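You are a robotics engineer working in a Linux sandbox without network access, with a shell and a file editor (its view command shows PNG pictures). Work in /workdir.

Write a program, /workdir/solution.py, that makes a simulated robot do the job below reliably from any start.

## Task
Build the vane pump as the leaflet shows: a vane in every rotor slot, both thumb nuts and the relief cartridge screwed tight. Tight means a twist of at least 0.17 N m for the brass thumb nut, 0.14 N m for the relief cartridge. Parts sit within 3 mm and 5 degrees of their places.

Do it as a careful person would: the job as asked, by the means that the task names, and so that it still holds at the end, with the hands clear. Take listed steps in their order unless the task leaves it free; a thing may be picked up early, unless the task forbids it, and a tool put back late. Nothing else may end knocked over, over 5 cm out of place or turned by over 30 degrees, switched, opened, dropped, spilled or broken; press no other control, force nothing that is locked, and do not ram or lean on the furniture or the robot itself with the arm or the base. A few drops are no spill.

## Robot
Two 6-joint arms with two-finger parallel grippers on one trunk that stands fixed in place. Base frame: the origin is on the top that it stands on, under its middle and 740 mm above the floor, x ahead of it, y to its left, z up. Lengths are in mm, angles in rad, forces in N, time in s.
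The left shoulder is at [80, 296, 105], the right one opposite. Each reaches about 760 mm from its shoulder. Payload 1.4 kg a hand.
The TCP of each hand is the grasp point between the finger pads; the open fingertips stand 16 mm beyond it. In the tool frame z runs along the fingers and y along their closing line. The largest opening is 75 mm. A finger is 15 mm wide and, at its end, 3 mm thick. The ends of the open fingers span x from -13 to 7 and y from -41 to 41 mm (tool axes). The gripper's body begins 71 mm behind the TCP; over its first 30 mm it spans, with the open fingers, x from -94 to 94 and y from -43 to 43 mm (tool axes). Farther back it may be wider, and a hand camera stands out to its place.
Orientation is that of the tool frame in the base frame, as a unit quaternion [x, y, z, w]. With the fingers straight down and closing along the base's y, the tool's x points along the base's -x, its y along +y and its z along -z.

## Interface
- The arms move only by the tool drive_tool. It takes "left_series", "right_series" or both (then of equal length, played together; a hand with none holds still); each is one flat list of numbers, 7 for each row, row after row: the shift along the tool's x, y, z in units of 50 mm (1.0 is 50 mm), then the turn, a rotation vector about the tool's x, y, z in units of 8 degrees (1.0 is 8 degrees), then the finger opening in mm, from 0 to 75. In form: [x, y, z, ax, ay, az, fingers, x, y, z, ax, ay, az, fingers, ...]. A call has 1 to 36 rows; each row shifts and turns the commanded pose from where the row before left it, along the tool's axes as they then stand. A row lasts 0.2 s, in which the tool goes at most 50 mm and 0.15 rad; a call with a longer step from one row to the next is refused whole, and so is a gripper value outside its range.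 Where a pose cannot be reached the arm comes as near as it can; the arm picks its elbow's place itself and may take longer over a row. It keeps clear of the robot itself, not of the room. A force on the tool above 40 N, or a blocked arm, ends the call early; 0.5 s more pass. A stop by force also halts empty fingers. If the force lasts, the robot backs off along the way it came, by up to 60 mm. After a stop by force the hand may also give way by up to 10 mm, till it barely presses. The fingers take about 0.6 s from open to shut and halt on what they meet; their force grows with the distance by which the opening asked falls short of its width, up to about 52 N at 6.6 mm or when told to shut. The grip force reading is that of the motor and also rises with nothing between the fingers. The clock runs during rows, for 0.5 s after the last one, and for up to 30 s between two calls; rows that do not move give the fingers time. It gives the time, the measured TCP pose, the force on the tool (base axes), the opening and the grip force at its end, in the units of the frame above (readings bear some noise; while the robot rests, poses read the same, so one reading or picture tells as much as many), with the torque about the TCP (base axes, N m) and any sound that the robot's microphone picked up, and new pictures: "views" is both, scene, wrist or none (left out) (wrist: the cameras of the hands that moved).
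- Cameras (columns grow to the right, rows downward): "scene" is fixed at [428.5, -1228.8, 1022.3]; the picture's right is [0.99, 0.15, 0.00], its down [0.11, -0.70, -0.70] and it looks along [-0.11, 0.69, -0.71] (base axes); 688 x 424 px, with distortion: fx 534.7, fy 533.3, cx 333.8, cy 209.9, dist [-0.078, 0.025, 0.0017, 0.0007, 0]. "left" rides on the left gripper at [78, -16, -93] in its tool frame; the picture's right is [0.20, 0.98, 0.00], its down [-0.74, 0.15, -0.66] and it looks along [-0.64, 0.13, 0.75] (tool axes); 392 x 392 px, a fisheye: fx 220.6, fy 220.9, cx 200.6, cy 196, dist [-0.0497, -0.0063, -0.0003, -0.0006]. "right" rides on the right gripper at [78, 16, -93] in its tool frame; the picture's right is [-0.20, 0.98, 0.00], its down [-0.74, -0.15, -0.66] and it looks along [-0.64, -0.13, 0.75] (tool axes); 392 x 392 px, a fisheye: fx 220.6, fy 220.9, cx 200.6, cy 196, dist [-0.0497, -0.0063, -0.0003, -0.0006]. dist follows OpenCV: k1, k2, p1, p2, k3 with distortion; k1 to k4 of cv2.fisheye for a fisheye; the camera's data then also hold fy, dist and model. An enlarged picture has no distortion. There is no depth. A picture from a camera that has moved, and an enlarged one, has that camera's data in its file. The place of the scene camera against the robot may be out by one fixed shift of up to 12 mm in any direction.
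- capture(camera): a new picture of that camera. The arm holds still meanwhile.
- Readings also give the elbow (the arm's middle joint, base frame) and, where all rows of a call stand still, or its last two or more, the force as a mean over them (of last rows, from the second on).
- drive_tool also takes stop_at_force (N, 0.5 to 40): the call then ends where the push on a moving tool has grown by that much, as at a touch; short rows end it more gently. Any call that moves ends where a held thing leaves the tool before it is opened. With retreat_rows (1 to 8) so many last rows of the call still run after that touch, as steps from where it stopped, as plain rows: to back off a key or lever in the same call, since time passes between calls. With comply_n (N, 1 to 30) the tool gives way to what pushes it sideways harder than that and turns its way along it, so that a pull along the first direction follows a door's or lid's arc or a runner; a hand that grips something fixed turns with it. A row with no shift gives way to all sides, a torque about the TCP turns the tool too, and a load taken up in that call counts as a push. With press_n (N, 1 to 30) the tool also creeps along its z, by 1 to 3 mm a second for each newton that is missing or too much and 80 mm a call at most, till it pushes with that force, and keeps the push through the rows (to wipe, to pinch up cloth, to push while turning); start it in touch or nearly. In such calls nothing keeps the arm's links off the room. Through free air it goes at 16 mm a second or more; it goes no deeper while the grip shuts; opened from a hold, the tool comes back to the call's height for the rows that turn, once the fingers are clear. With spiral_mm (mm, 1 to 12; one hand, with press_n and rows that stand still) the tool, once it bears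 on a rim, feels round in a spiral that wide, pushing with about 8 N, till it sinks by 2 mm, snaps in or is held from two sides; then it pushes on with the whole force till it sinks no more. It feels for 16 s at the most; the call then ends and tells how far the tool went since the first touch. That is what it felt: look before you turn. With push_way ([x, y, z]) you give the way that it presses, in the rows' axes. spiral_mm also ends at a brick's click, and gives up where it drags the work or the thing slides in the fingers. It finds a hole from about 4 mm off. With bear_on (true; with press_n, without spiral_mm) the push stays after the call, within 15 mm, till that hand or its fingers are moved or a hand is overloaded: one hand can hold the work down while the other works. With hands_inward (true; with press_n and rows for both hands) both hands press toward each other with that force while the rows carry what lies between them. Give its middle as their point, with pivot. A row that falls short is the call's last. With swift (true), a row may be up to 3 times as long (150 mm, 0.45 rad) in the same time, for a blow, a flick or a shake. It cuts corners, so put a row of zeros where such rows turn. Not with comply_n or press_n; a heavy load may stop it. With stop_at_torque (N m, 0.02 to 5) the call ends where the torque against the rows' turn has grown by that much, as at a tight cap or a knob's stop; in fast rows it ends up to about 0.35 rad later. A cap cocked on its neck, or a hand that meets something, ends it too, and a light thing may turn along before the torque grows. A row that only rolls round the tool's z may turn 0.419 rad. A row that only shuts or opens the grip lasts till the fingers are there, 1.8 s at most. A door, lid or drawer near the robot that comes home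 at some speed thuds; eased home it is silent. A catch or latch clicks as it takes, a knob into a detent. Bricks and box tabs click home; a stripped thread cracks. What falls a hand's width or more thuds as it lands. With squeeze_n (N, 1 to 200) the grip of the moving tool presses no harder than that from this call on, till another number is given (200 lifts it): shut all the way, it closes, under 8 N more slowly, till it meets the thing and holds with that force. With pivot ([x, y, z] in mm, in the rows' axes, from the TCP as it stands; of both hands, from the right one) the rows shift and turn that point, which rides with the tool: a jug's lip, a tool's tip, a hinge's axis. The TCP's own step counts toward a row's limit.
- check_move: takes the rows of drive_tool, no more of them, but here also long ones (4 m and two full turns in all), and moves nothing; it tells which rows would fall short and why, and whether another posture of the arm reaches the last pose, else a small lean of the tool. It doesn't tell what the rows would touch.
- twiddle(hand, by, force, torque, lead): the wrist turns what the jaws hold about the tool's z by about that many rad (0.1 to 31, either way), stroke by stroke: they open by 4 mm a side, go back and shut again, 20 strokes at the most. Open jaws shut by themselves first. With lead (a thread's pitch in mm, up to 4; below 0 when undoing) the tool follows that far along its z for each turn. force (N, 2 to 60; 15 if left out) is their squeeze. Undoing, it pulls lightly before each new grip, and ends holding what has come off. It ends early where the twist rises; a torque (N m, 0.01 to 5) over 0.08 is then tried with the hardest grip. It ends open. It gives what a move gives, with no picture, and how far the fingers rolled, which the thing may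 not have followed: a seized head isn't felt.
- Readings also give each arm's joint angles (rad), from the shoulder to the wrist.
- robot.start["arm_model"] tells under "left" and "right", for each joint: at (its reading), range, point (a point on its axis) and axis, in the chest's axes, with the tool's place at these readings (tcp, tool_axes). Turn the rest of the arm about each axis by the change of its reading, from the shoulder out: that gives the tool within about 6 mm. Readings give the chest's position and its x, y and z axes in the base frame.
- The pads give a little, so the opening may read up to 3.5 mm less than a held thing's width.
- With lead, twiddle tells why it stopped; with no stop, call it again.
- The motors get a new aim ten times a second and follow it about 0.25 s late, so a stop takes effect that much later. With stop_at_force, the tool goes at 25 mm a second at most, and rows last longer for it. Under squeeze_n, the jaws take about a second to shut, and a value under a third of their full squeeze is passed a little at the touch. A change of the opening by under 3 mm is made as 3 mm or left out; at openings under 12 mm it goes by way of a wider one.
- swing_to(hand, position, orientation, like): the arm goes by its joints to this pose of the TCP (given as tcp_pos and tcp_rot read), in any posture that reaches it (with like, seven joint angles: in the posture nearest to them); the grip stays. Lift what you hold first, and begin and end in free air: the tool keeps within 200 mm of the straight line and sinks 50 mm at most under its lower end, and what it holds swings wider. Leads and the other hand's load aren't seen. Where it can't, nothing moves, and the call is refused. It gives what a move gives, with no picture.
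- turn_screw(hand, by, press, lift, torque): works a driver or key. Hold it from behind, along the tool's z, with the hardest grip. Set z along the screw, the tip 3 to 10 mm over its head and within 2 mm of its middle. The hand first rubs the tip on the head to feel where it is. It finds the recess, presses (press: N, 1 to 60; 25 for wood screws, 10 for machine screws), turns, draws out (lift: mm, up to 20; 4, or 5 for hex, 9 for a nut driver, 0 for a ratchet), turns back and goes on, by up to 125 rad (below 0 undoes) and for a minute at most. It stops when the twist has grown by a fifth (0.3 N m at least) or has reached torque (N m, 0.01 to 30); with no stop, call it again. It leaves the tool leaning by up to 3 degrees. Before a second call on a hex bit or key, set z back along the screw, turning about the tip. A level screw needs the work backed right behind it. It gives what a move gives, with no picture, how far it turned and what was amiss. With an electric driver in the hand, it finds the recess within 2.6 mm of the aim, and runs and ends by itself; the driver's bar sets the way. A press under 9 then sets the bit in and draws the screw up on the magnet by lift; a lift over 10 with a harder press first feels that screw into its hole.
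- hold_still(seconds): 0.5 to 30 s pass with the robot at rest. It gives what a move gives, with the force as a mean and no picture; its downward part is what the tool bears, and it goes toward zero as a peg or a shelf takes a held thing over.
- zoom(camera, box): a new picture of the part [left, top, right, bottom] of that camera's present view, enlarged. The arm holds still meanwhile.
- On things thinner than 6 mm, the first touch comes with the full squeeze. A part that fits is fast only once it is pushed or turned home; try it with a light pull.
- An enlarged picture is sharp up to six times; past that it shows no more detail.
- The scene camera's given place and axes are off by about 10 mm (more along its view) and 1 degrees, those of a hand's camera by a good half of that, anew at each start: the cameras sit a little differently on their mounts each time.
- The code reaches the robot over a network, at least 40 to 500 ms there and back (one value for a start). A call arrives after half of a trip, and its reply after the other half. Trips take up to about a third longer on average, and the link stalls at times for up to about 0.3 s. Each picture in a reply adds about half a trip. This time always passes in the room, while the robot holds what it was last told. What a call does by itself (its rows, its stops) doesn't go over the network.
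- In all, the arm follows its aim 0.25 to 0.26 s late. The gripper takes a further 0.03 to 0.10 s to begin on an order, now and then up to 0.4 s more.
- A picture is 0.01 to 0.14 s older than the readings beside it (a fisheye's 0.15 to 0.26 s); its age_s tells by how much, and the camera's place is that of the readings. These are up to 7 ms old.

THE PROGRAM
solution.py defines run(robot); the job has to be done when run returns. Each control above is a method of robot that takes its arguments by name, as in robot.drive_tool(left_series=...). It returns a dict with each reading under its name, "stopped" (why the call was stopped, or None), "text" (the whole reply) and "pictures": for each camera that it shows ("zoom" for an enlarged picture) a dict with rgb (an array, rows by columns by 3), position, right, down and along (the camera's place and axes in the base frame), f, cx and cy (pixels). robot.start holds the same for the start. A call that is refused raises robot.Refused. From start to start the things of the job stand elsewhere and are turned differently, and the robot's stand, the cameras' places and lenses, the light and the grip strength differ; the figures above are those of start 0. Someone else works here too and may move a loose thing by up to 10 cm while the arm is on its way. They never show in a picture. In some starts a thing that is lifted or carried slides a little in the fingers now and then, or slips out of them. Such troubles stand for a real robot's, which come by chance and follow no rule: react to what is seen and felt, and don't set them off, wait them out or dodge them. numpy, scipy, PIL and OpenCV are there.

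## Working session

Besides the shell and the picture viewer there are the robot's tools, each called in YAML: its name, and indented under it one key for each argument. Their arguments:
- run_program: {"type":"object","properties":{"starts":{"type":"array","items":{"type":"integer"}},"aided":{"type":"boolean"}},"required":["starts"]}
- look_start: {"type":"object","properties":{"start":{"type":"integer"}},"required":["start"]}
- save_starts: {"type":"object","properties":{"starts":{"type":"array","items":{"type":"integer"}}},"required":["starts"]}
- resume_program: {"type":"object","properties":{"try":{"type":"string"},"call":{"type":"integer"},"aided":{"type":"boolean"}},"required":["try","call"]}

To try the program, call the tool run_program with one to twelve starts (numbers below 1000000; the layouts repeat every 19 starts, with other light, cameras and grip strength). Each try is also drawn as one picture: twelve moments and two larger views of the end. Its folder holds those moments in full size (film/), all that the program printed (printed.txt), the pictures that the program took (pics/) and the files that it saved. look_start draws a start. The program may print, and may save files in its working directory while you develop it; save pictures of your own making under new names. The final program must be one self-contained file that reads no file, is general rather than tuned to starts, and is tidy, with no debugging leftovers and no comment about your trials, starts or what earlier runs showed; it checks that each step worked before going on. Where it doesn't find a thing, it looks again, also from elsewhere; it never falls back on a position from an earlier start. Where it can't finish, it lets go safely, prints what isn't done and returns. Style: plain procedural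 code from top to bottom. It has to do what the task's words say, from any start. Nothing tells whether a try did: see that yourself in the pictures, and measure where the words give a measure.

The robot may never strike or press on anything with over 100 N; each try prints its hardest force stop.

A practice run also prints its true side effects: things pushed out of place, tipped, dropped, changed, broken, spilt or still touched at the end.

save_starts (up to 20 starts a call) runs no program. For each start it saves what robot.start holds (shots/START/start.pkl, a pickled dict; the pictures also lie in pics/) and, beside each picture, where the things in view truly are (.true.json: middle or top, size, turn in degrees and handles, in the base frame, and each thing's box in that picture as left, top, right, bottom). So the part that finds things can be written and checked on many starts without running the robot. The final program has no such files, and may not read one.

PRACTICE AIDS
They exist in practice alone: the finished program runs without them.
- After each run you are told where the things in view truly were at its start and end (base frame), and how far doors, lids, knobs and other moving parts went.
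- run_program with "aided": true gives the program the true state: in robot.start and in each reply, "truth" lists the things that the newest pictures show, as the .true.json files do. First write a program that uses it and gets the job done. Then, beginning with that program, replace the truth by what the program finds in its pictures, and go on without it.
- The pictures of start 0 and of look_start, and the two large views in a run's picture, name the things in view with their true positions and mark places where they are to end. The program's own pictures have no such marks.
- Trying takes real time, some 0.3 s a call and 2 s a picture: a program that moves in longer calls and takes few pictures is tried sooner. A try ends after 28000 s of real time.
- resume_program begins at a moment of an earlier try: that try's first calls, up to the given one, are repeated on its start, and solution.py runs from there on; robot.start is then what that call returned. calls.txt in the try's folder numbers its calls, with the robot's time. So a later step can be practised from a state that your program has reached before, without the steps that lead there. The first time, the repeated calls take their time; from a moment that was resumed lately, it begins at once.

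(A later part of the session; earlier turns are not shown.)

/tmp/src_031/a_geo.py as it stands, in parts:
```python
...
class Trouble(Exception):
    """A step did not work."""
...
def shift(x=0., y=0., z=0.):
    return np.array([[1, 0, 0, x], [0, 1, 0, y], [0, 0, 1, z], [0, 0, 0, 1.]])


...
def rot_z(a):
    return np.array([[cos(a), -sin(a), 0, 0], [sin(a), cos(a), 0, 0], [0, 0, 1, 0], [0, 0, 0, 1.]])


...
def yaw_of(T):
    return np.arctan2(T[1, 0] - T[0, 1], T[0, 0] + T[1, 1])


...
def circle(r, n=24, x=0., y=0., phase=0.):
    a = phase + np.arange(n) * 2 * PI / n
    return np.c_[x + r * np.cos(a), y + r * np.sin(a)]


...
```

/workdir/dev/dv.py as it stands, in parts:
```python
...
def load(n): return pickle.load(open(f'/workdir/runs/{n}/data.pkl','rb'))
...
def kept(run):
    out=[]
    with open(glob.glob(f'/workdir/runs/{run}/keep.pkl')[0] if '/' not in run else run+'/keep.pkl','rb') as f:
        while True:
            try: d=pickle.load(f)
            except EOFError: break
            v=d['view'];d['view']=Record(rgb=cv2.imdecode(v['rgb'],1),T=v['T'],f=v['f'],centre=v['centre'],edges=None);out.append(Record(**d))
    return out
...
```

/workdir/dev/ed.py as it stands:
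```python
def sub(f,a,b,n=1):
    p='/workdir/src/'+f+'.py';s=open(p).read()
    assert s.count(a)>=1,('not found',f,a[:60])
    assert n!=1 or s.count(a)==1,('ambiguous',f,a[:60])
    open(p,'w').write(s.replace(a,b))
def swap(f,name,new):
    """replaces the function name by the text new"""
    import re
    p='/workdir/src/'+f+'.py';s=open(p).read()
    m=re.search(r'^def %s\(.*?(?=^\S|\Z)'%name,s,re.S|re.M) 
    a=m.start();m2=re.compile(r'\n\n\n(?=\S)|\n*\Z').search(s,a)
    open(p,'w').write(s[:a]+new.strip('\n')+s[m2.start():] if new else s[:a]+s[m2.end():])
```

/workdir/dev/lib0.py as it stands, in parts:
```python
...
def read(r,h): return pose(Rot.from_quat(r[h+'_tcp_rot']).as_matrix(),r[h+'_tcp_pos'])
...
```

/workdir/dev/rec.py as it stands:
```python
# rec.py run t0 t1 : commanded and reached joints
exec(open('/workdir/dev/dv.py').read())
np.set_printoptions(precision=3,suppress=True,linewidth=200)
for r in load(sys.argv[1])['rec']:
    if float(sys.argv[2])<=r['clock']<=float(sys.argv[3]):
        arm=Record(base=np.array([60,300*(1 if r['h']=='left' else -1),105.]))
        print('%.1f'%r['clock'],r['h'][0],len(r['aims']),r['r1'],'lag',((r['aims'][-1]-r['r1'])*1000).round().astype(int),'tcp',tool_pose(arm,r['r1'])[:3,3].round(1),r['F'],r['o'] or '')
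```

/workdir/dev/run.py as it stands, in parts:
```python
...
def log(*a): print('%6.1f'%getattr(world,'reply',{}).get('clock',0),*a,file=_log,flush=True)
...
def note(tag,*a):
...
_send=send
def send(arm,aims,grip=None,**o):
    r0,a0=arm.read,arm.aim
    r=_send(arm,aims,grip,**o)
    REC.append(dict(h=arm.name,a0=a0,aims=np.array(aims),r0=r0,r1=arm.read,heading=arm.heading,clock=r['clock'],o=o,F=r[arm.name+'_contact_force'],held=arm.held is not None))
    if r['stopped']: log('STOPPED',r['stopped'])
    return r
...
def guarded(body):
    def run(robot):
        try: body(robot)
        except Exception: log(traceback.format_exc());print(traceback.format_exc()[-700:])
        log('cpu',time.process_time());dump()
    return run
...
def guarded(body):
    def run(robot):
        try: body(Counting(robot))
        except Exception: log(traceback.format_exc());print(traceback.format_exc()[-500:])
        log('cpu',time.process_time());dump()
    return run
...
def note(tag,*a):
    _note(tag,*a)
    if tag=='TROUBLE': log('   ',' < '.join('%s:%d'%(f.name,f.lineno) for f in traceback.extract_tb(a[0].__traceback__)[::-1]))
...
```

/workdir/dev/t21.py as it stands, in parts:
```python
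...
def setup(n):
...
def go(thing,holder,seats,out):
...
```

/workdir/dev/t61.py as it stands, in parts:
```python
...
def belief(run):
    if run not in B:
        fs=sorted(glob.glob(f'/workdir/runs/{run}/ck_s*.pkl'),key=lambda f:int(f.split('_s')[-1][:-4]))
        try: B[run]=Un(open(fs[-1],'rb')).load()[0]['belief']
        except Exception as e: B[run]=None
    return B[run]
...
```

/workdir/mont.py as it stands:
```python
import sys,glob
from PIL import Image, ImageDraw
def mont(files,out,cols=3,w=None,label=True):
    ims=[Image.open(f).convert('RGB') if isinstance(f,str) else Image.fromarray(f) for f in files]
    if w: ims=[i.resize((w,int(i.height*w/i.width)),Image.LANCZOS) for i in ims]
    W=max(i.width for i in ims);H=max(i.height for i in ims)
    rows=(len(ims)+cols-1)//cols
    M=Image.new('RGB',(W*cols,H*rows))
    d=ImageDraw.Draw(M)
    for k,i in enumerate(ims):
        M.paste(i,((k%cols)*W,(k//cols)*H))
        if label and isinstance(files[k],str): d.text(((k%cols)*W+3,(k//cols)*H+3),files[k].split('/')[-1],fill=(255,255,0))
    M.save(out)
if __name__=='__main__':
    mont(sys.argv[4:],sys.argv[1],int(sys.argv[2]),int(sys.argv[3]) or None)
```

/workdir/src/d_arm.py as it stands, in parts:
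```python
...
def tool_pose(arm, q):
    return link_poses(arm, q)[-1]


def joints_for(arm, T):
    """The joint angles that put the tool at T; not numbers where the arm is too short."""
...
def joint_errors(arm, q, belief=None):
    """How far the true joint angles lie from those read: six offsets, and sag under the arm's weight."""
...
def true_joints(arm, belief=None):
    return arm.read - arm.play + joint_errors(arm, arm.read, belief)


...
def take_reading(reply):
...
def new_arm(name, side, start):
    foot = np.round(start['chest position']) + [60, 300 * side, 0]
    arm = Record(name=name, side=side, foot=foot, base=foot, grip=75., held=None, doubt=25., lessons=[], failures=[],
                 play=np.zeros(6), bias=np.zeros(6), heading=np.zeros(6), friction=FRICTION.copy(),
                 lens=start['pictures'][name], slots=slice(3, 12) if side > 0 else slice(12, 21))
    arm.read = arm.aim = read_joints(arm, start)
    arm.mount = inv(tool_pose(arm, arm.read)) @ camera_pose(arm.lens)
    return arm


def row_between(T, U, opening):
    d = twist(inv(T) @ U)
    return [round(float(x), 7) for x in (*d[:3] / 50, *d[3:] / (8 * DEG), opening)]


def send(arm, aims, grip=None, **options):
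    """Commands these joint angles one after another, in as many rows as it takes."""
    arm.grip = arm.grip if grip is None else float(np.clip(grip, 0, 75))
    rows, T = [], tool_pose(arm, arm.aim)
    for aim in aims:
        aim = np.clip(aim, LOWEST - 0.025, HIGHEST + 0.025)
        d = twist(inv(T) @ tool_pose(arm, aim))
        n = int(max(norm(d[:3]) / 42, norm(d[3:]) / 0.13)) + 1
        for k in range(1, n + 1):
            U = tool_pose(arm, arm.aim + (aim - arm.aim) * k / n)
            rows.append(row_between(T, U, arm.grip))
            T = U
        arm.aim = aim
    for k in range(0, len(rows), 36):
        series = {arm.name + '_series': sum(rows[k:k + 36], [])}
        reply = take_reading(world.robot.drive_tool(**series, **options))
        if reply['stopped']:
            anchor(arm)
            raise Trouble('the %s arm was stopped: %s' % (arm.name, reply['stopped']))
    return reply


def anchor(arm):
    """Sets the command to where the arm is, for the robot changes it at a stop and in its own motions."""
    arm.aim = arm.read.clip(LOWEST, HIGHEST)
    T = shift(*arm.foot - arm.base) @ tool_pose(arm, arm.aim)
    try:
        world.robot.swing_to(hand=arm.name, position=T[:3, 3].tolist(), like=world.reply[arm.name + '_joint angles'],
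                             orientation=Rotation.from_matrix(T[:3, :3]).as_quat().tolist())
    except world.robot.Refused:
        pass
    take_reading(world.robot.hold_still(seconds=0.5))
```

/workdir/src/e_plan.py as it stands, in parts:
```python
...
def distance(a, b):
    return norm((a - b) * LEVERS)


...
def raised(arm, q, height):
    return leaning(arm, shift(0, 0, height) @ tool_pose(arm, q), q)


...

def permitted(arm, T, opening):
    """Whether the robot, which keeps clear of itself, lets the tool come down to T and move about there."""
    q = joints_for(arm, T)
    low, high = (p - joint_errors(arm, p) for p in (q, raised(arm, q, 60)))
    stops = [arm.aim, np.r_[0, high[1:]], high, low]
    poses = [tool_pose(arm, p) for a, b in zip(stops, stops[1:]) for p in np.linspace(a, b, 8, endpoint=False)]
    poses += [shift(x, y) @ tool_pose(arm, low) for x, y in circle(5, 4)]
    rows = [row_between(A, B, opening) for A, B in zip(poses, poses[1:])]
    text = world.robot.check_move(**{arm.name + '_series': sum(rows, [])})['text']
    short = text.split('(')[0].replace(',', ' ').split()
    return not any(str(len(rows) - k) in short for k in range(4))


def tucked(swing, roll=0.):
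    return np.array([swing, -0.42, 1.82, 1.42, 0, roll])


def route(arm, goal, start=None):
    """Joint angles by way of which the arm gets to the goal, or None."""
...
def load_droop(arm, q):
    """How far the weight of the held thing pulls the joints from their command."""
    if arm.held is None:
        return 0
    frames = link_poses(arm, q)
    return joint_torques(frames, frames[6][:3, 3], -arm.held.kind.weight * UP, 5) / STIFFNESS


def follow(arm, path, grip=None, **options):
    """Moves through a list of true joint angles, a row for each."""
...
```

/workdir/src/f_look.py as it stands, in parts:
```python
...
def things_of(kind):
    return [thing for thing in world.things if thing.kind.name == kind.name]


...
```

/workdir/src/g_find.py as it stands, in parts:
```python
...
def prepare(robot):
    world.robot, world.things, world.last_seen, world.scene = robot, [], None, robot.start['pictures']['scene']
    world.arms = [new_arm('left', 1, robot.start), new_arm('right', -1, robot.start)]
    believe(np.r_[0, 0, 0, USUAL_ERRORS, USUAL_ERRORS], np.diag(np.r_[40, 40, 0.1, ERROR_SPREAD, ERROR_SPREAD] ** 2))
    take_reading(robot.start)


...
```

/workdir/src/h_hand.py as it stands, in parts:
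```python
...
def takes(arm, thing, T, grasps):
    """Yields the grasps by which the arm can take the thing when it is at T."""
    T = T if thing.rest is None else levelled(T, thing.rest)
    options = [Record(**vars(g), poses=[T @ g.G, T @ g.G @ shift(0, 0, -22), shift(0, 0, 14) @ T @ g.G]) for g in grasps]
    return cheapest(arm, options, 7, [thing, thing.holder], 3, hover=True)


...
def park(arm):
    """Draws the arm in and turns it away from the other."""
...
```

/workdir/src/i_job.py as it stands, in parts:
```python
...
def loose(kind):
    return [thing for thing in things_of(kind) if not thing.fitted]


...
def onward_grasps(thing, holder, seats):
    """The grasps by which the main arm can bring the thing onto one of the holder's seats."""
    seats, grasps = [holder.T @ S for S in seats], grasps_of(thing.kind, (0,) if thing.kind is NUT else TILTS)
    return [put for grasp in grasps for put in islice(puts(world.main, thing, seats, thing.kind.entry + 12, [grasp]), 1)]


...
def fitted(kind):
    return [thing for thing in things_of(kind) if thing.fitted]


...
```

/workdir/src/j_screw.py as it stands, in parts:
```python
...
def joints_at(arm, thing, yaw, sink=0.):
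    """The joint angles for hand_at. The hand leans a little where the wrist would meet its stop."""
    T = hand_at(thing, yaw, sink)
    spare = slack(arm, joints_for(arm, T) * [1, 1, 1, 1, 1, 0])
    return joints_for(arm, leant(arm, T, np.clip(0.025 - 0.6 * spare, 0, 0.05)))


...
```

```bash
cd /workdir; python dev/rec.py 033_start130 1136 1160 | cut -c1-200; grep -n "pump l\|pump r" runs/033_start130/log.txt | tail -14 | cut -c1-160; cat > dev/t70.py <<'E'
exec(open('/workdir/dev/dv.py').read())
for k in kept('033_start130'):
    if k.tag=='pump' and 1090<k.clock<1200 if hasattr(k,'tag') else False: print(k.clock,k.T[:3,3],yaw_of(k.T),k.belief[:12].round(3).tolist())
E
python dev/t70.py; grep -n "def kept" -A8 dev/dv.py
```

```text
1137.0 l 1 [-1.134 -0.199  2.444  0.989 -0.002  0.347] lag [  7   7   9  -6  -8 -12] tcp [102.5 172.8  22.4] [-1.8, 1.0, 4.1] {'squeeze_n': 200}
1138.6 l 4 [-1.131 -0.225  2.4    1.055 -0.007  0.339] lag [  3 -19 -12  10  -5  -6] tcp [102.8 172.1  36.9] [-0.7, -0.7, -3.1] 
1140.1 l 4 [-1.133 -0.284  2.265  1.242  0.005  0.353] lag [ -9  -9 -17  14   7  10] tcp [103.6 172.7  79.5] [2.5, 1.2, -2.5] 
1146.0 l 20 [-0.296  0.631  0.991  1.534 -0.005 -0.32 ] lag [  6  15 -17  88  -7 -10] tcp [425.4 202.  125.6] [-5.0, 0.0, -2.2] 
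1151.4 l 2 [-0.302  0.624  1.007  1.519  0.002 -0.304] lag [ -7 -13   8 103  11  12] tcp [425.4 200.2 124.7] [7.4, -1.4, 2.0] 
1154.4 l 10 [-0.012  0.621  1.317  1.296 -0.002 -0.089] lag [ 1 20  5 -8 -9 15] tcp [418.1 299.2  52.4] [0.3, -0.4, 2.3] 
1157.1 l 4 [-0.019  0.636  1.377  1.214  0.003 -0.082] lag [-8 19 10 -7 11  8] tcp [419.5 297.4  31. ] [-2.2, 0.0, 0.9] 
1158.6 l 4 [-0.019  0.652  1.376  1.217  0.003 -0.082] lag [-1 18 -4  2  0  0] tcp [418.1 297.4  26. ] [-2.8, 1.2, 0.1] 
402:1218.1 #249 pump l f494 score 0.42 len 3901 [ 2.   -0.4  -1.43 -0.29 -0.31 -0.13]
404:1232.0 #251 pump l f364 score 0.43 len 4827 [-0.92 -1.08 -0.8  -0.33  0.33 -0.16]
426:1507.7 #263 pump l f146 score 0.41 len 2778 [-0.09  0.99 -0.55  0.33 -0.01  0.16]
451:1641.2 #276 pump l f388 score 0.45 len 4642 [-0.87 -0.28 -0.19 -0.28  0.35 -0.26]
454:1645.6 #278 pump l f369 score 0.45 len 4389 [-0.86 -1.04 -0.84 -0.33  0.28  0.08]
458:1663.0 #279 pump l f362 score 0.44 len 3456 [ 1.19 -0.05 -0.77 -0.28 -0.28 -0.02]
460:1676.6 #281 pump l f401 score 0.49 len 4332 [-0.96 -1.12 -0.28 -0.42  0.34 -0.12]
482:1951.7 #293 pump l f393 score 0.43 len 4585 [ 0.39  1.83 -0.62  0.38 -0.13  0.03]
503:2037.4 #303 pump l f326 score 0.45 len 2715 [-0.1   1.77 -0.03 -0.38 -0.13 -0.02]
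506:2047.7 #305 pump l f310 score 0.47 len 2491 [ 0.78  0.89 -2.22 -0.13 -0.66  0.02]
509:2051.9 #307 pump l f305 score 0.45 len 2651 [-0.02  1.1  -0.58 -0.35 -0.25 -0.2 ]
513:2061.1 #308 pump l f340 score 0.46 len 2572 [ 0.78  1.3  -1.77 -0.14 -0.49 -0.08]
515:2068.9 #310 pump l f326 score 0.40 len 3973 [ 0.14  2.53 -1.02  0.06 -0.29 -0.24]
541:2292.4 #324 pump l f255 score 0.40 len 3635 [ 1.14  1.4  -0.84  0.19 -0.44 -0.04]
1103.5 [380.98 173.31   1.31] -2.3665168592589136 [377.482, 174.025, -2.362, -0.003, -0.009, -0.002, -0.055, -0.0, -0.065, 0.001, -0.005, 0.008]
1111.8 [379.09 172.96   0.82] -2.369355113311443 [377.402, 173.565, -2.363, -0.002, -0.005, 0.018, -0.08, -0.001, -0.066, 0.0, -0.004, 0.01]
1120.1 [379.04 172.75   0.59] -2.3648701940021732 [377.402, 173.565, -2.363, -0.002, -0.005, 0.018, -0.08, -0.001, -0.066, 0.0, -0.004, 0.01]
1146.0 [377.19 171.85   0.02] -2.361112116221845 [377.434, 173.743, -2.363, -0.002, -0.008, 0.022, -0.08, -0.001, -0.067, 0.001, -0.005, 0.01]
1192.0 [376.62 174.62  -1.58] -2.3673317599219414 [377.66, 173.313, -2.364, -0.0, -0.007, 0.01, -0.077, -0.001, -0.07, 0.0, -0.003, 0.009]
111:def kept(run):
112-    out=[]
113-    with open(glob.glob(f'/workdir/runs/{run}/keep.pkl')[0] if '/' not in run else run+'/keep.pkl','rb') as f:
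114-        while True:
115-            try: d=pickle.load(f)
116-            except EOFError: break
117-            v=d['view'];d['view']=Record(rgb=cv2.imdecode(v['rgb'],1),T=v['T'],f=v['f'],centre=v['centre'],edges=None);out.append(Record(**d))
118-    return out
119-KINDS={k.name:k for k in (PUMP,LEAFLET,HOLDER,PLATE,ROTOR,RING,VANE,COVER,NUT,CARTRIDGE)}
```

```bash
cd /workdir; cat > /tmp/e4.py <<'E'
exec(open('/workdir/dev/ed.py').read())
sub('j_screw',"np.clip(0.025 - 0.6 * spare, 0, 0.05)","np.clip(0.03 - 0.7 * spare, 0, 0.08)")
sub('d_arm',"""        if reply['stopped']:
            anchor(arm)
            raise Trouble('the %s arm was stopped: %s' % (arm.name, reply['stopped']))
    return reply
""","""        if reply['stopped']:
            anchor(arm)
            raise Trouble('the %s arm was stopped: %s' % (arm.name, reply['stopped']))
        if fell_short(reply):
            note('SHORT', arm.name, arm.read, (arm.aim - arm.read) * 1000, [key + ': ' + str(reply[key]) for key in reply if 'out of reach' in key])
            anchor(arm)
            break
    return reply
""")
sub('d_arm',"def send(",'''def fell_short(reply):
    return 'out of reach' in reply['text']


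def send(''')
swap('d_arm','anchor','''
def anchor(arm):
    """Sets the command to where the arm is, for the robot changes it where a move is stopped or falls short."""
    arm.aim = arm.read.clip(LOWEST, HIGHEST)
    T = shift(*arm.foot - arm.base) @ tool_pose(arm, arm.aim)
    try:
        world.robot.swing_to(hand=arm.name, position=T[:3, 3].tolist(), like=world.reply[arm.name + '_joint angles'],
                             orientation=Rotation.from_matrix(T[:3, :3]).as_quat().tolist())
        arm.anchored = True
    except world.robot.Refused as refusal:
        note('ANCHOR', arm.read, refusal)
        arm.anchored = False
    take_reading(world.robot.hold_still(seconds=0.5))
''')
sub('d_arm',"play=np.zeros(6), bias=","anchored=True, play=np.zeros(6), bias=")
swap('e_plan','travel','''
def sweep(arm, way, grip):
    """Moves through the joint angles of a way, easing in and out of each leg. Tells whether all went as commanded."""
    path, anchored = [true_joints(arm)], arm.anchored
    for q in way:
        leg = q - path[-1]
        n = int(max(distance(path[-1], q) / 42, abs(leg).max() / 0.12)) + 2
        path += [path[-1] + leg * sin(PI / 2 * (k + 1) / (n + 1)) ** 2 / sin(PI / 2 * n / (n + 1)) ** 2 for k in range(n)]
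    if fell_short(follow(arm, path[1:] + path[-1:], grip)):
        return False
    if anchored and abs(arm.read - arm.aim - load_droop(arm, path[-1])).max() < 0.06:
        return True
    anchor(arm)
    return False


def travel(arm, goal, grip=None):
    """Moves through free air to the true joint angles goal, and learns how the joints trail."""
    for _ in range(3):
        start = true_joints(arm)
        way = None if np.isnan(goal[0]) else route(arm, goal)
        if way is None:
            raise Trouble('the %s arm finds no free way' % arm.name)
        if sweep(arm, way, grip):
            last_leg = goal - [start, start, *way][-2]
            short = (goal - true_joints(arm)).clip(-0.012, 0.012) * (abs(last_leg) > 0.04)
            arm.bias = arm.bias + 0.12 * short
            arm.friction = (arm.friction + 0.06 * short * arm.heading).clip(0.6 * FRICTION, 1.5 * FRICTION)
            return
    arm.failures.append(goal)
    raise Trouble('the %s arm fell short' % arm.name)
''')
swap('e_plan','permitted','''
def permitted(arm, T, opening):
    """Whether the robot, which keeps clear of itself, lets the tool come down to T and move about there."""
    q = joints_for(arm, T)
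    low, high = (p - joint_errors(arm, p) for p in (q, raised(arm, q, 60)))
    stops = [arm.aim, np.r_[0, high[1:]], high]
    poses = [tool_pose(arm, p) for a, b in zip(stops, stops[1:]) for p in np.linspace(a, b, 10, endpoint=False)]
    tests = [tool_pose(arm, p + [swing, 0, 0, 0, 0, 0]) for p in (high, (high + low) / 2, low) for swing in (0.035, -0.035)]
    tests += [shift(x, y) @ tool_pose(arm, low) for x, y in circle(10, 6)]
    rows = [row_between(A, B, opening) for A, B in zip(poses + tests, poses[1:] + tests)]
    text = world.robot.check_move(**{arm.name + '_series': sum(rows, [])})['text']
    short = text.split('(')[0].replace(',', ' ').split()
    return not any(str(len(rows) - k) in short for k in range(len(tests)))
''')
E
python /tmp/e4.py; cat > solution.py <<'E'
exec(open('/workdir/dev/run.py').read())
exec(open('/workdir/dev/truth.py').read())
_t21=open('/workdir/dev/t21.py').read()
exec(_t21.split("exec(open('/workdir/dev/truth.py').read())")[1].split("if __name__")[0])
def body(robot):
    prepare(robot);ready_arms_=0
    for a in world.arms:
        travel(a, raised(a, true_joints(a), 25));travel(a,tucked(a.read[0]));park(a)
    real=[(a.read,a.aim) for a in world.arms]
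    cm=robot.r.check_move;N=[0,0]
    _p=permitted
    def perm(arm,T,o):
        r=_p(arm,T,o);N[r]+=1;return r
    globals()['permitted']=perm
    for n in (0,1,2,3,4,5,7,8,9,10,11,12,13,15,16,17,18):
        setup(n);world.robot=robot;N[:]=0,0
        for a,(r,m) in zip(world.arms,real): a.read,a.aim=r,m
        out=[];pump=world.pump
        for k,h in ((PLATE,BODY_TOP),(ROTOR,PLATE_TOP),(RING,PLATE_TOP)):
            go(loose(k)[0],pump,[shift(0,0,h)@rot_z(a) for a in np.arange(0,6,k.period)],out)
        if n in (11,16):
            rotor=things_of(ROTOR)[0]
            while loose(VANE):
                vanes=loose(VANE);slots=[[S,S@rot_z(PI)] for S in IN_SLOT if not any(v.holder is rotor and norm((v.seat-S)[:2,3])<5 for v in fitted(VANE))]
                onward=[onward_grasps(vanes[0],rotor,s) for s in slots]
                best=[[next(takes(world.main,v,v.T,g),None) for g in onward] for v in vanes]
                prices=np.array([[t.price if t else 99 for t in row] for row in best])
                i,j=min(zip(*linear_sum_assignment(prices)),key=lambda p:prices[p])
                go(vanes[i],rotor,slots[j],out)
        go(loose(COVER)[0],pump,[shift(0,0,RING_TOP)@rot_z(a) for a in (0,PI)],out)
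        for x,t in zip((-40,40),loose(NUT)): go(t,pump,[shift(x,0,COVER_TOP)@rot_z(a*PI/6) for a in range(12)],out)
        go(loose(CARTRIDGE)[0],pump,[shift(PORT_X,0,PORT_FOOT)@rot_z(a*PI/8) for a in range(16)],out)
        log(n,' '.join(out),N)
run=guarded(body)
E
cat dev/truth.py | head -20
```

```text
EXTRA={0:[('vane holder',503.5,-397,-51)],3:[('vane holder',514,-435,-66)],6:[('brass thumb nut',120,-177,120)],8:[('slotted rotor',87,124,128)],9:[('vane holder',212,-285,-76)],
11:[('vane holder',170,67,-165)],13:[('brass thumb nut',532,-437,130)],16:[('vane holder',157,29,-128)],18:[('vane holder',487,-428,-47)]}
NAMES={'plate':'port plate','rotor':'rotor','cam ring':'cam ring','pump vane':'vane','vane holder':'vane holder','cover':'cover','nut':'thumb nut','relief':'relief cartridge','cartridge holder':'cartridge holder'}
def true_list(n):
    n%=19;out=[(t['name'],*t['centre'][:2],t['yaw']) for t in things(n) if 'centre' in t]+EXTRA.get(n,[])
    out=[([v for k,v in NAMES.items() if k in o[0]]+[None])[:1]+list(o[1:]) for o in out]
    if not any(o[0]=='cartridge holder' for o in out):
        out.append(['cartridge holder',*{1:(365,-425),2:(365,-425),9:(365,-425),10:(365,-425),3:(0,900),11:(170,-134),16:(170,-134),6:(0,0)}.get(n,(629,-325)),0])
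    return [o for o in out if o[0]]
```

run_program:
  starts: [0]
  aided: true

```text
start 0: the program ran to its end; ended at 15 s after 6 calls; force stops 0; side effects: none; picture: runs/036_start0/film.png
truly, at the start (base frame, mm): bronze port plate middle [174.0, -200.0, 4.0], turned 32.0 degrees; cam ring middle [303.0, -33.0, 12.0], turned -36.0 degrees; slotted rotor middle [215.0, 68.0, 12.0], turned 0.0 degrees; pump vane middle [450.0, -363.0, 16.0], turned 39.0 degrees; pump vane middle [475.0, -394.0, 16.0], turned 39.0 degrees; pump vane middle [501.0, -425.0, 16.0], turned 39.0 degrees; pump vane middle [526.0, -456.0, 16.0], turned 39.0 degrees; pump vane middle [481.0, -338.0, 16.0], turned 39.0 degrees; pump vane middle [506.0, -368.0, 16.0], turned 39.0 degrees; pump vane middle [532.0, -399.0, 16.0], turned 39.0 degrees; pump vane middle [557.0, -430.0, 16.0], turned 39.0 degrees; clear pump cover middle [147.0, 201.0, 6.0], turned -100.0 degrees; brass thumb nut middle [519.0, -596.0, 7.0], turned 36.0 degrees; brass thumb nut middle [356.0, -396.0, 7.0], turned -148.0 degrees; relief cartridge middle [539.0, -308.0, 13.0], turned 73.0 degrees; leaflet middle [694.0, 227.0, 133.0], turned 135.0 degrees
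truly, at the end (base frame, mm): bronze port plate middle [174.0, -200.0, 4.0], turned 32.0 degrees; cam ring middle [303.0, -33.0, 12.0], turned -36.0 degrees; slotted rotor middle [215.0, 68.0, 12.0], turned 0.0 degrees; pump vane middle [450.0, -363.0, 16.0], turned 39.0 degrees; pump vane middle [475.0, -394.0, 16.0], turned 39.0 degrees; pump vane middle [501.0, -425.0, 16.0], turned 39.0 degrees; pump vane middle [526.0, -456.0, 16.0], turned 39.0 degrees; pump vane middle [481.0, -338.0, 16.0], turned 39.0 degrees; pump vane middle [506.0, -368.0, 16.0], turned 39.0 degrees; pump vane middle [532.0, -399.0, 16.0], turned 39.0 degrees; pump vane middle [557.0, -430.0, 16.0], turned 39.0 degrees; clear pump cover middle [147.0, 201.0, 6.0], turned -100.0 degrees; brass thumb nut middle [519.0, -596.0, 7.0], turned 36.0 degrees; brass thumb nut middle [356.0, -396.0, 7.0], turned -148.0 degrees; relief cartridge middle [539.0, -308.0, 13.0], turned 73.0 degrees; vane holder middle [503.0, -397.0, 6.0], turned -51.0 degrees
Traceback (most recent call last):
  File "<string>", line 75, in run
  File "solution.py", line 16, in body
    setup(n);world.robot=robot;N[:]=0,0
    ~~~~~^^^
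  File "<string>", line 18, in setup
  File "<string>", line 5, in true_list
NameError: name 'things' is not defined. Did you mean: 'things_of'?
```

```bash
cd /workdir; cut -c1-220 runs/036_start0/log.txt
```

```text
   0.0 Traceback (most recent call last):
  File "<string>", line 75, in run
  File "solution.py", line 16, in body
    setup(n);world.robot=robot;N[:]=0,0
    ~~~~~^^^
  File "<string>", line 18, in setup
  File "<string>", line 5, in true_list
NameError: name 'things' is not defined. Did you mean: 'things_of'?

   0.0 cpu 1.216237662
```

```bash
cd /workdir; grep -n "def things(" -A8 dev/dv.py; python - <<'E'
s=open('/workdir/solution.py').read()
s=s.replace("def body(robot):","things=start_things\ndef body(robot):",1)
open('/workdir/solution.py','w').write(s)
E
cp solution.py dev/probe_feas.py
```

```text
106:def things(n):
107-    out={}
108-    for f in glob.glob(f'/workdir/shots/{n}/pics/*.true.json'):
109-        for t in json.load(open(f))['things']: out[(t['name'],tuple(t.get('centre',t.get('top',[]))))]=t
110-    return list(out.values())
111-def kept(run):
112-    out=[]
113-    with open(glob.glob(f'/workdir/runs/{run}/keep.pkl')[0] if '/' not in run else run+'/keep.pkl','rb') as f:
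114-        while True:
```

run_program:
  starts: [0]
  aided: true

```text
start 0: the program ran to its end; ended at 398 s after 1576 calls; force stops 0; side effects: none; picture: runs/037_start0/film.png
truly, at the start (base frame, mm): bronze port plate middle [174.0, -200.0, 4.0], turned 32.0 degrees; cam ring middle [303.0, -33.0, 12.0], turned -36.0 degrees; slotted rotor middle [215.0, 68.0, 12.0], turned 0.0 degrees; pump vane middle [450.0, -363.0, 16.0], turned 39.0 degrees; pump vane middle [475.0, -394.0, 16.0], turned 39.0 degrees; pump vane middle [501.0, -425.0, 16.0], turned 39.0 degrees; pump vane middle [526.0, -456.0, 16.0], turned 39.0 degrees; pump vane middle [481.0, -338.0, 16.0], turned 39.0 degrees; pump vane middle [506.0, -368.0, 16.0], turned 39.0 degrees; pump vane middle [532.0, -399.0, 16.0], turned 39.0 degrees; pump vane middle [557.0, -430.0, 16.0], turned 39.0 degrees; clear pump cover middle [147.0, 201.0, 6.0], turned -100.0 degrees; brass thumb nut middle [519.0, -596.0, 7.0], turned 36.0 degrees; brass thumb nut middle [356.0, -396.0, 7.0], turned -148.0 degrees; relief cartridge middle [539.0, -308.0, 13.0], turned 73.0 degrees; leaflet middle [694.0, 227.0, 133.0], turned 135.0 degrees
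truly, at the end (base frame, mm): bronze port plate middle [174.0, -200.0, 4.0], turned 32.0 degrees; cam ring middle [303.0, -33.0, 12.0], turned -36.0 degrees; slotted rotor middle [215.0, 68.0, 12.0], turned 0.0 degrees; pump vane middle [450.0, -363.0, 16.0], turned 39.0 degrees; pump vane middle [475.0, -394.0, 16.0], turned 39.0 degrees; pump vane middle [501.0, -425.0, 16.0], turned 39.0 degrees; pump vane middle [526.0, -456.0, 16.0], turned 39.0 degrees; pump vane middle [481.0, -338.0, 16.0], turned 39.0 degrees; pump vane middle [506.0, -368.0, 16.0], turned 39.0 degrees; pump vane middle [532.0, -399.0, 16.0], turned 39.0 degrees; pump vane middle [557.0, -430.0, 16.0], turned 39.0 degrees; clear pump cover middle [147.0, 201.0, 6.0], turned -100.0 degrees; brass thumb nut middle [519.0, -596.0, 7.0], turned 36.0 degrees; brass thumb nut middle [356.0, -396.0, 7.0], turned -148.0 degrees; relief cartridge middle [539.0, -308.0, 13.0], turned 73.0 degrees; vane holder middle [503.0, -397.0, 6.0], turned -51.0 degrees
```

```bash
cd /workdir; cut -c1-220 runs/037_start0/log.txt
```

```text
   0.0 0 plat:0 roto:0 ring:0 cove:L28>0 nut:R20>0(4.2) nut:0(4.1) cart:35(2.4) [26, 55]
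   0.0 1 plat:20 roto:0 ring:20 cove:L0>0 nut:0(4.1) nut:0(4.1) cart:R0>35(1.2) [12, 118]
   0.0 2 plat:10 roto:0 ring:0 cove:28 nut:R10>0(4.1) nut:0(4.2) cart:35(1.8) [31, 65]
   0.0 3 plat:0 roto:0 ring:0 cove:10 nut:0(4.2) nut:R40>0(4.1) cart:R20>35(2.4) [15, 44]
   0.0 4 plat:0 roto:0 ring:0 cove:L0>0 nut:0(4.2) nut:0(4.2) cart:35(2.5) [1, 53]
   0.0 5 plat:0 roto:0 ring:0 cove:28 nut:R35>0(4.1) nut:R35>0(4.1) cart:35(2.2) [2, 89]
   0.0 7 plat:0 roto:0 ring:0 cove:L0>0 nut:R10>0(4.2) nut:0(4.2) cart:R*w31*40>44(2.4) [67, 129]
   0.0 8 plat:0 roto:40 ring:10 cove:0 nut:0(4.1) nut:0(4.1) cart:R*w31*44>35(2.4) [15, 15]
   0.0 9 plat:10 roto:0 ring:0 cove:L0>0 nut:0(4.1) nut:R10>0(4.1) cart:35(1.3) [32, 103]
   0.0 10 plat:0 roto:0 ring:0 cove:35 nut:0(4.1) nut:0(4.2) cart:35(1.6) [0, 4]
   0.0 11 plat:0 roto:0 ring:0 v:0 v:0 v:0 v:0 v:0 v:0 v:0 v:0 cove:10 nut:R10>0(4.0) nut:0(4.1) cart:R40>35(1.6) [21, 93]
   0.0 12 plat:0 roto:0 ring:0 cove:0 nut:0(4.2) nut:R35>0(4.2) cart:R10>35(2.3) [22, 66]
   0.0 13 plat:0 roto:40 ring:0 cove:0 nut:R20>0(4.1) nut:0(4.2) cart:R40>35(2.2) [21, 75]
   0.0 15 plat:0 roto:0 ring:0 cove:L0>0 nut:0(4.1) nut:R40>0(4.1) cart:R0>35(2.2) [41, 109]
   0.0 16 plat:0 roto:0 ring:0 v:0 v:0 v:0 v:10 v:10 v:10 v:10 vane:R10>10 cove:NONE[758. 373.] nut:0(4.1) nut:R0>0(4.0) cart:L0>35(1.7) [0, 124]
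   0.0 17 plat:0 roto:0 ring:35 cove:0 nut:0(4.2) nut:R20>0(4.2) cart:35(2.5) [13, 46]
   0.0 18 plat:0 roto:0 ring:10 cove:0 nut:0(4.2) nut:0(4.1) cart:R0>35(2.4) [18, 45]
   0.0 cpu 218.349322645
```

```bash
cd /workdir; ls runs/031_start44/film | head -20; python - <<'E'
import json,glob
out={}
for f in glob.glob('/workdir/shots/6/pics/*.true.json'):
    for t in json.load(open(f))['things']: out[(t['name'],tuple(t.get('centre',t.get('top',[]))))]=t
for (n,c),t in out.items(): print(n,c,t.get('yaw'),t.get('size'))
E
grep -v "^ *[0-9.]* #[0-9]* \(wide\|?\)" runs/031_start44/log.txt | cut -c1-200 | head -50
```

```text
00_0s.png
01_51s.png
02_87s.png
03_133s.png
04_207s.png
05_262s.png
06_364s.png
07_463s.png
08_644s.png
09_886s.png
10_985s.png
11_1132s.png
bronze port plate (647.0, 73.0, 4.0) 121.0 [100.0, 60.0, 8.0]
cam ring (478.0, 159.0, 12.0) 113.0 [100.0, 60.0, 24.0]
slotted rotor (719.0, -241.0, 12.0) -98.0 [42.0, 42.0, 24.0]
pump vane (252.0, 148.0, 16.0) -50.0 [11.0, 4.0, 24.0]
pump vane (278.0, 117.0, 16.0) -50.0 [11.0, 4.0, 24.0]
clear pump cover (528.0, -129.0, 6.0) 154.0 [100.0, 60.0, 12.0]
brass thumb nut (343.0, -97.0, 7.0) 28.0 [25.0, 25.0, 13.0]
relief cartridge (281.0, -113.0, 13.0) -95.0 [26.0, 26.0, 42.0]
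leaflet (537.0, -235.0, 142.0) -128.0 [420.0, 193.0, 265.0]
vane holder (219.0, 94.0, 6.0) -140.0 [160.0, 70.0, 12.0]
leaflet (470.0, -552.0, 133.0) 0.0 [420.0, 193.0, 265.0]
   0.0 CHECKPOINT s0 call 0
   0.0 STEP 0 ready_arms []
  17.4 CHECKPOINT s1 call 14
  17.4 STEP 1 look_round []
  23.8 pumps [('0.37', 1152, array([438., -17.,  13.]), 177), ('0.30', 1092, array([445., -22., -10.]), 178), ('0.40', 1632, array([427.,   8.,  14.]), 179)]
  23.8 leafs [('0.23', 720, array([ 458., -237.,   21.]), -160), ('0.15', 980, array([ 481., -117.,   12.]), 170), ('0.14', 1847, array([ 422., -215.,    1.]), -148)]
  34.2 #4 pump l f399 score 0.49 len 3746 [-15.95  18.14   8.08   1.04   1.58  -1.63]
  41.2 #5 pump l f423 score 0.59 len 4632 [-1.95 -2.88  0.15  0.17  0.36  0.28]
  50.8 #6 pump l f442 score 0.45 len 5196 [ 1.1   2.4   0.41  0.33  0.07 -0.17]
  55.6 #7 pump l f394 score 0.46 len 5031 [ 0.53  0.8  -1.03  0.28 -0.1   0.03]
  61.3 #8 pump l f422 score 0.48 len 5416 [ 0.32 -1.54  1.41  0.05  0.16 -0.07]
  73.3 #9 pump l f452 score 0.52 len 5607 [ 1.95 -0.05 -0.49  0.01 -0.26 -0.12]
  79.3 #10 leaflet l f206 score 0.46 len 967 [-18.71 -56.3   16.68  -0.33   0.84  30.88]
 156.4 #64 pump r f406 score 0.44 len 3844 [-12.77  12.14  -4.7    1.93  -1.    -1.21]
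 163.6 #65 pump r f437 score 0.39 len 4154 [ 2.15  0.38  1.18  0.79 -0.81  0.37]
 172.6 #66 pump r f438 score 0.57 len 4999 [-0.66 -0.29 -2.38  0.3   0.08 -0.21]
 177.6 #67 pump r f459 score 0.48 len 5576 [-2.15 -1.97  4.27 -0.45  0.63  0.05]
 183.3 #68 pump r f453 score 0.44 len 5558 [ 1.64  0.67 -0.76  0.06 -0.12 -0.08]
 195.2 #69 pump r f433 score 0.44 len 5700 [-0.26  0.73  0.08  0.08  0.19  0.13]
 248.6 CHECKPOINT s2 call 158
 248.6 STEP 2 stack ['port plate', 44.0]
 259.5 #109 port plate l f572 score 0.54 len 1667 [  3.41 -25.1   -0.76  -0.17  -0.37   1.22]
 259.5 plan port plate tilt 40.0 [-0.28  1.09  0.68  0.74 -0.33 -0.43] [-0.79  0.51  1.5   0.7   0.58  0.88]
 264.4 #110 port plate l f826 score 0.60 len 2879 [-1.61  0.25 -0.44 -0.33  0.31 -0.27]
 267.8 #111 port plate l f697 score 0.58 len 3025 [ 0.27 -0.34  0.62  0.03 -0.11  0.24]
 273.1 picked port plate miss 0.7 [ 0.27  0.26  1.73  0.01 -0.01 -0.  ] width 59.0 51.8
 276.0 #112 held port plate l f694 score 0.60 len 2974 [ 0.66  0.15 -0.12 -0.56  1.69  0.08]
 281.6 #113 held port plate l f689 score 0.66 len 3032 [-0.15 -0.03  0.01 -0.28  1.4  -0.04]
 281.6 #114 pump l f160 score 0.53 len 3959 [-1.43 -1.36  2.38  0.03  0.12  0.11]
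 294.6 lined miss 1.8 [ 0.48  0.73 53.82 -0.    0.01 -0.  ] moved 8.1
 294.6 #115 held port plate l f689 score 0.67 len 3026 [ 0.01  0.    0.01  0.   -0.02 -0.01]
 294.6 #116 pump l f159 score 0.52 len 4076 [-1.6  -0.01  1.58  0.36  0.31  0.24]
 305.5 lined miss 1.6 [-0.07  1.19 54.88 -0.    0.02 -0.  ] moved 2.1
 305.5 #117 held port plate l f689 score 0.67 len 3026 [ 0.01  0.    0.    0.   -0.02 -0.  ]
 305.5 #118 pump l f159 score 0.54 len 4043 [-1.37 -0.25  1.74  0.28  0.28  0.1 ]
 314.3 lined miss 1.1 [-0.05  0.17 54.8  -0.01  0.02  0.01] moved 2.2
 314.3 #119 held port plate l f689 score 0.67 len 3026 [ 0.01  0.   -0.   -0.   -0.01  0.  ]
 314.3 #120 pump l f159 score 0.53 len 4037 [-1.16 -0.39  1.56  0.24  0.23  0.18]
 314.3 lined miss 1.0 [-0.16  0.24 54.98 -0.01  0.02  0.  ] moved 0.0
 316.9 dipped [ 0.18 -0.12 47.51 -0.02  0.01  0.  ] entry 51.599999999999994 [-1.7, 0.3, -1.0]
 318.5 lowered [ 0.83 -0.52 28.04 -0.01 -0.01 -0.  ] [4.5, -6.2, -0.5]
 320.2 lowered [ 1.34 -0.91 11.4  -0.01 -0.01 -0.  ] [0.2, -1.6, -0.7]
 321.6 lowered [ 0.91 -0.24 -0.12  0.   -0.    0.  ] [-1.8, 1.1, 0.8]
 325.6 #121 pump l f157 score 0.54 len 3997 [-0.13 -0.96  0.84  0.02  0.06 -0.03]
 325.6 #122 seated port plate l f495 score 0.61 len 2006 [-0.27  0.81  0.36  0.06  0.03  0.38]
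 325.6 CHECKPOINT s3 call 220
 325.6 STEP 3 stack ['rotor', 52.0]
 439.1 TROUBLE the rotor is nowhere to be seen
 439.1     look_for:29 < stack:211 < attempt:49
 551.1 TROUBLE the rotor is nowhere to be seen
```

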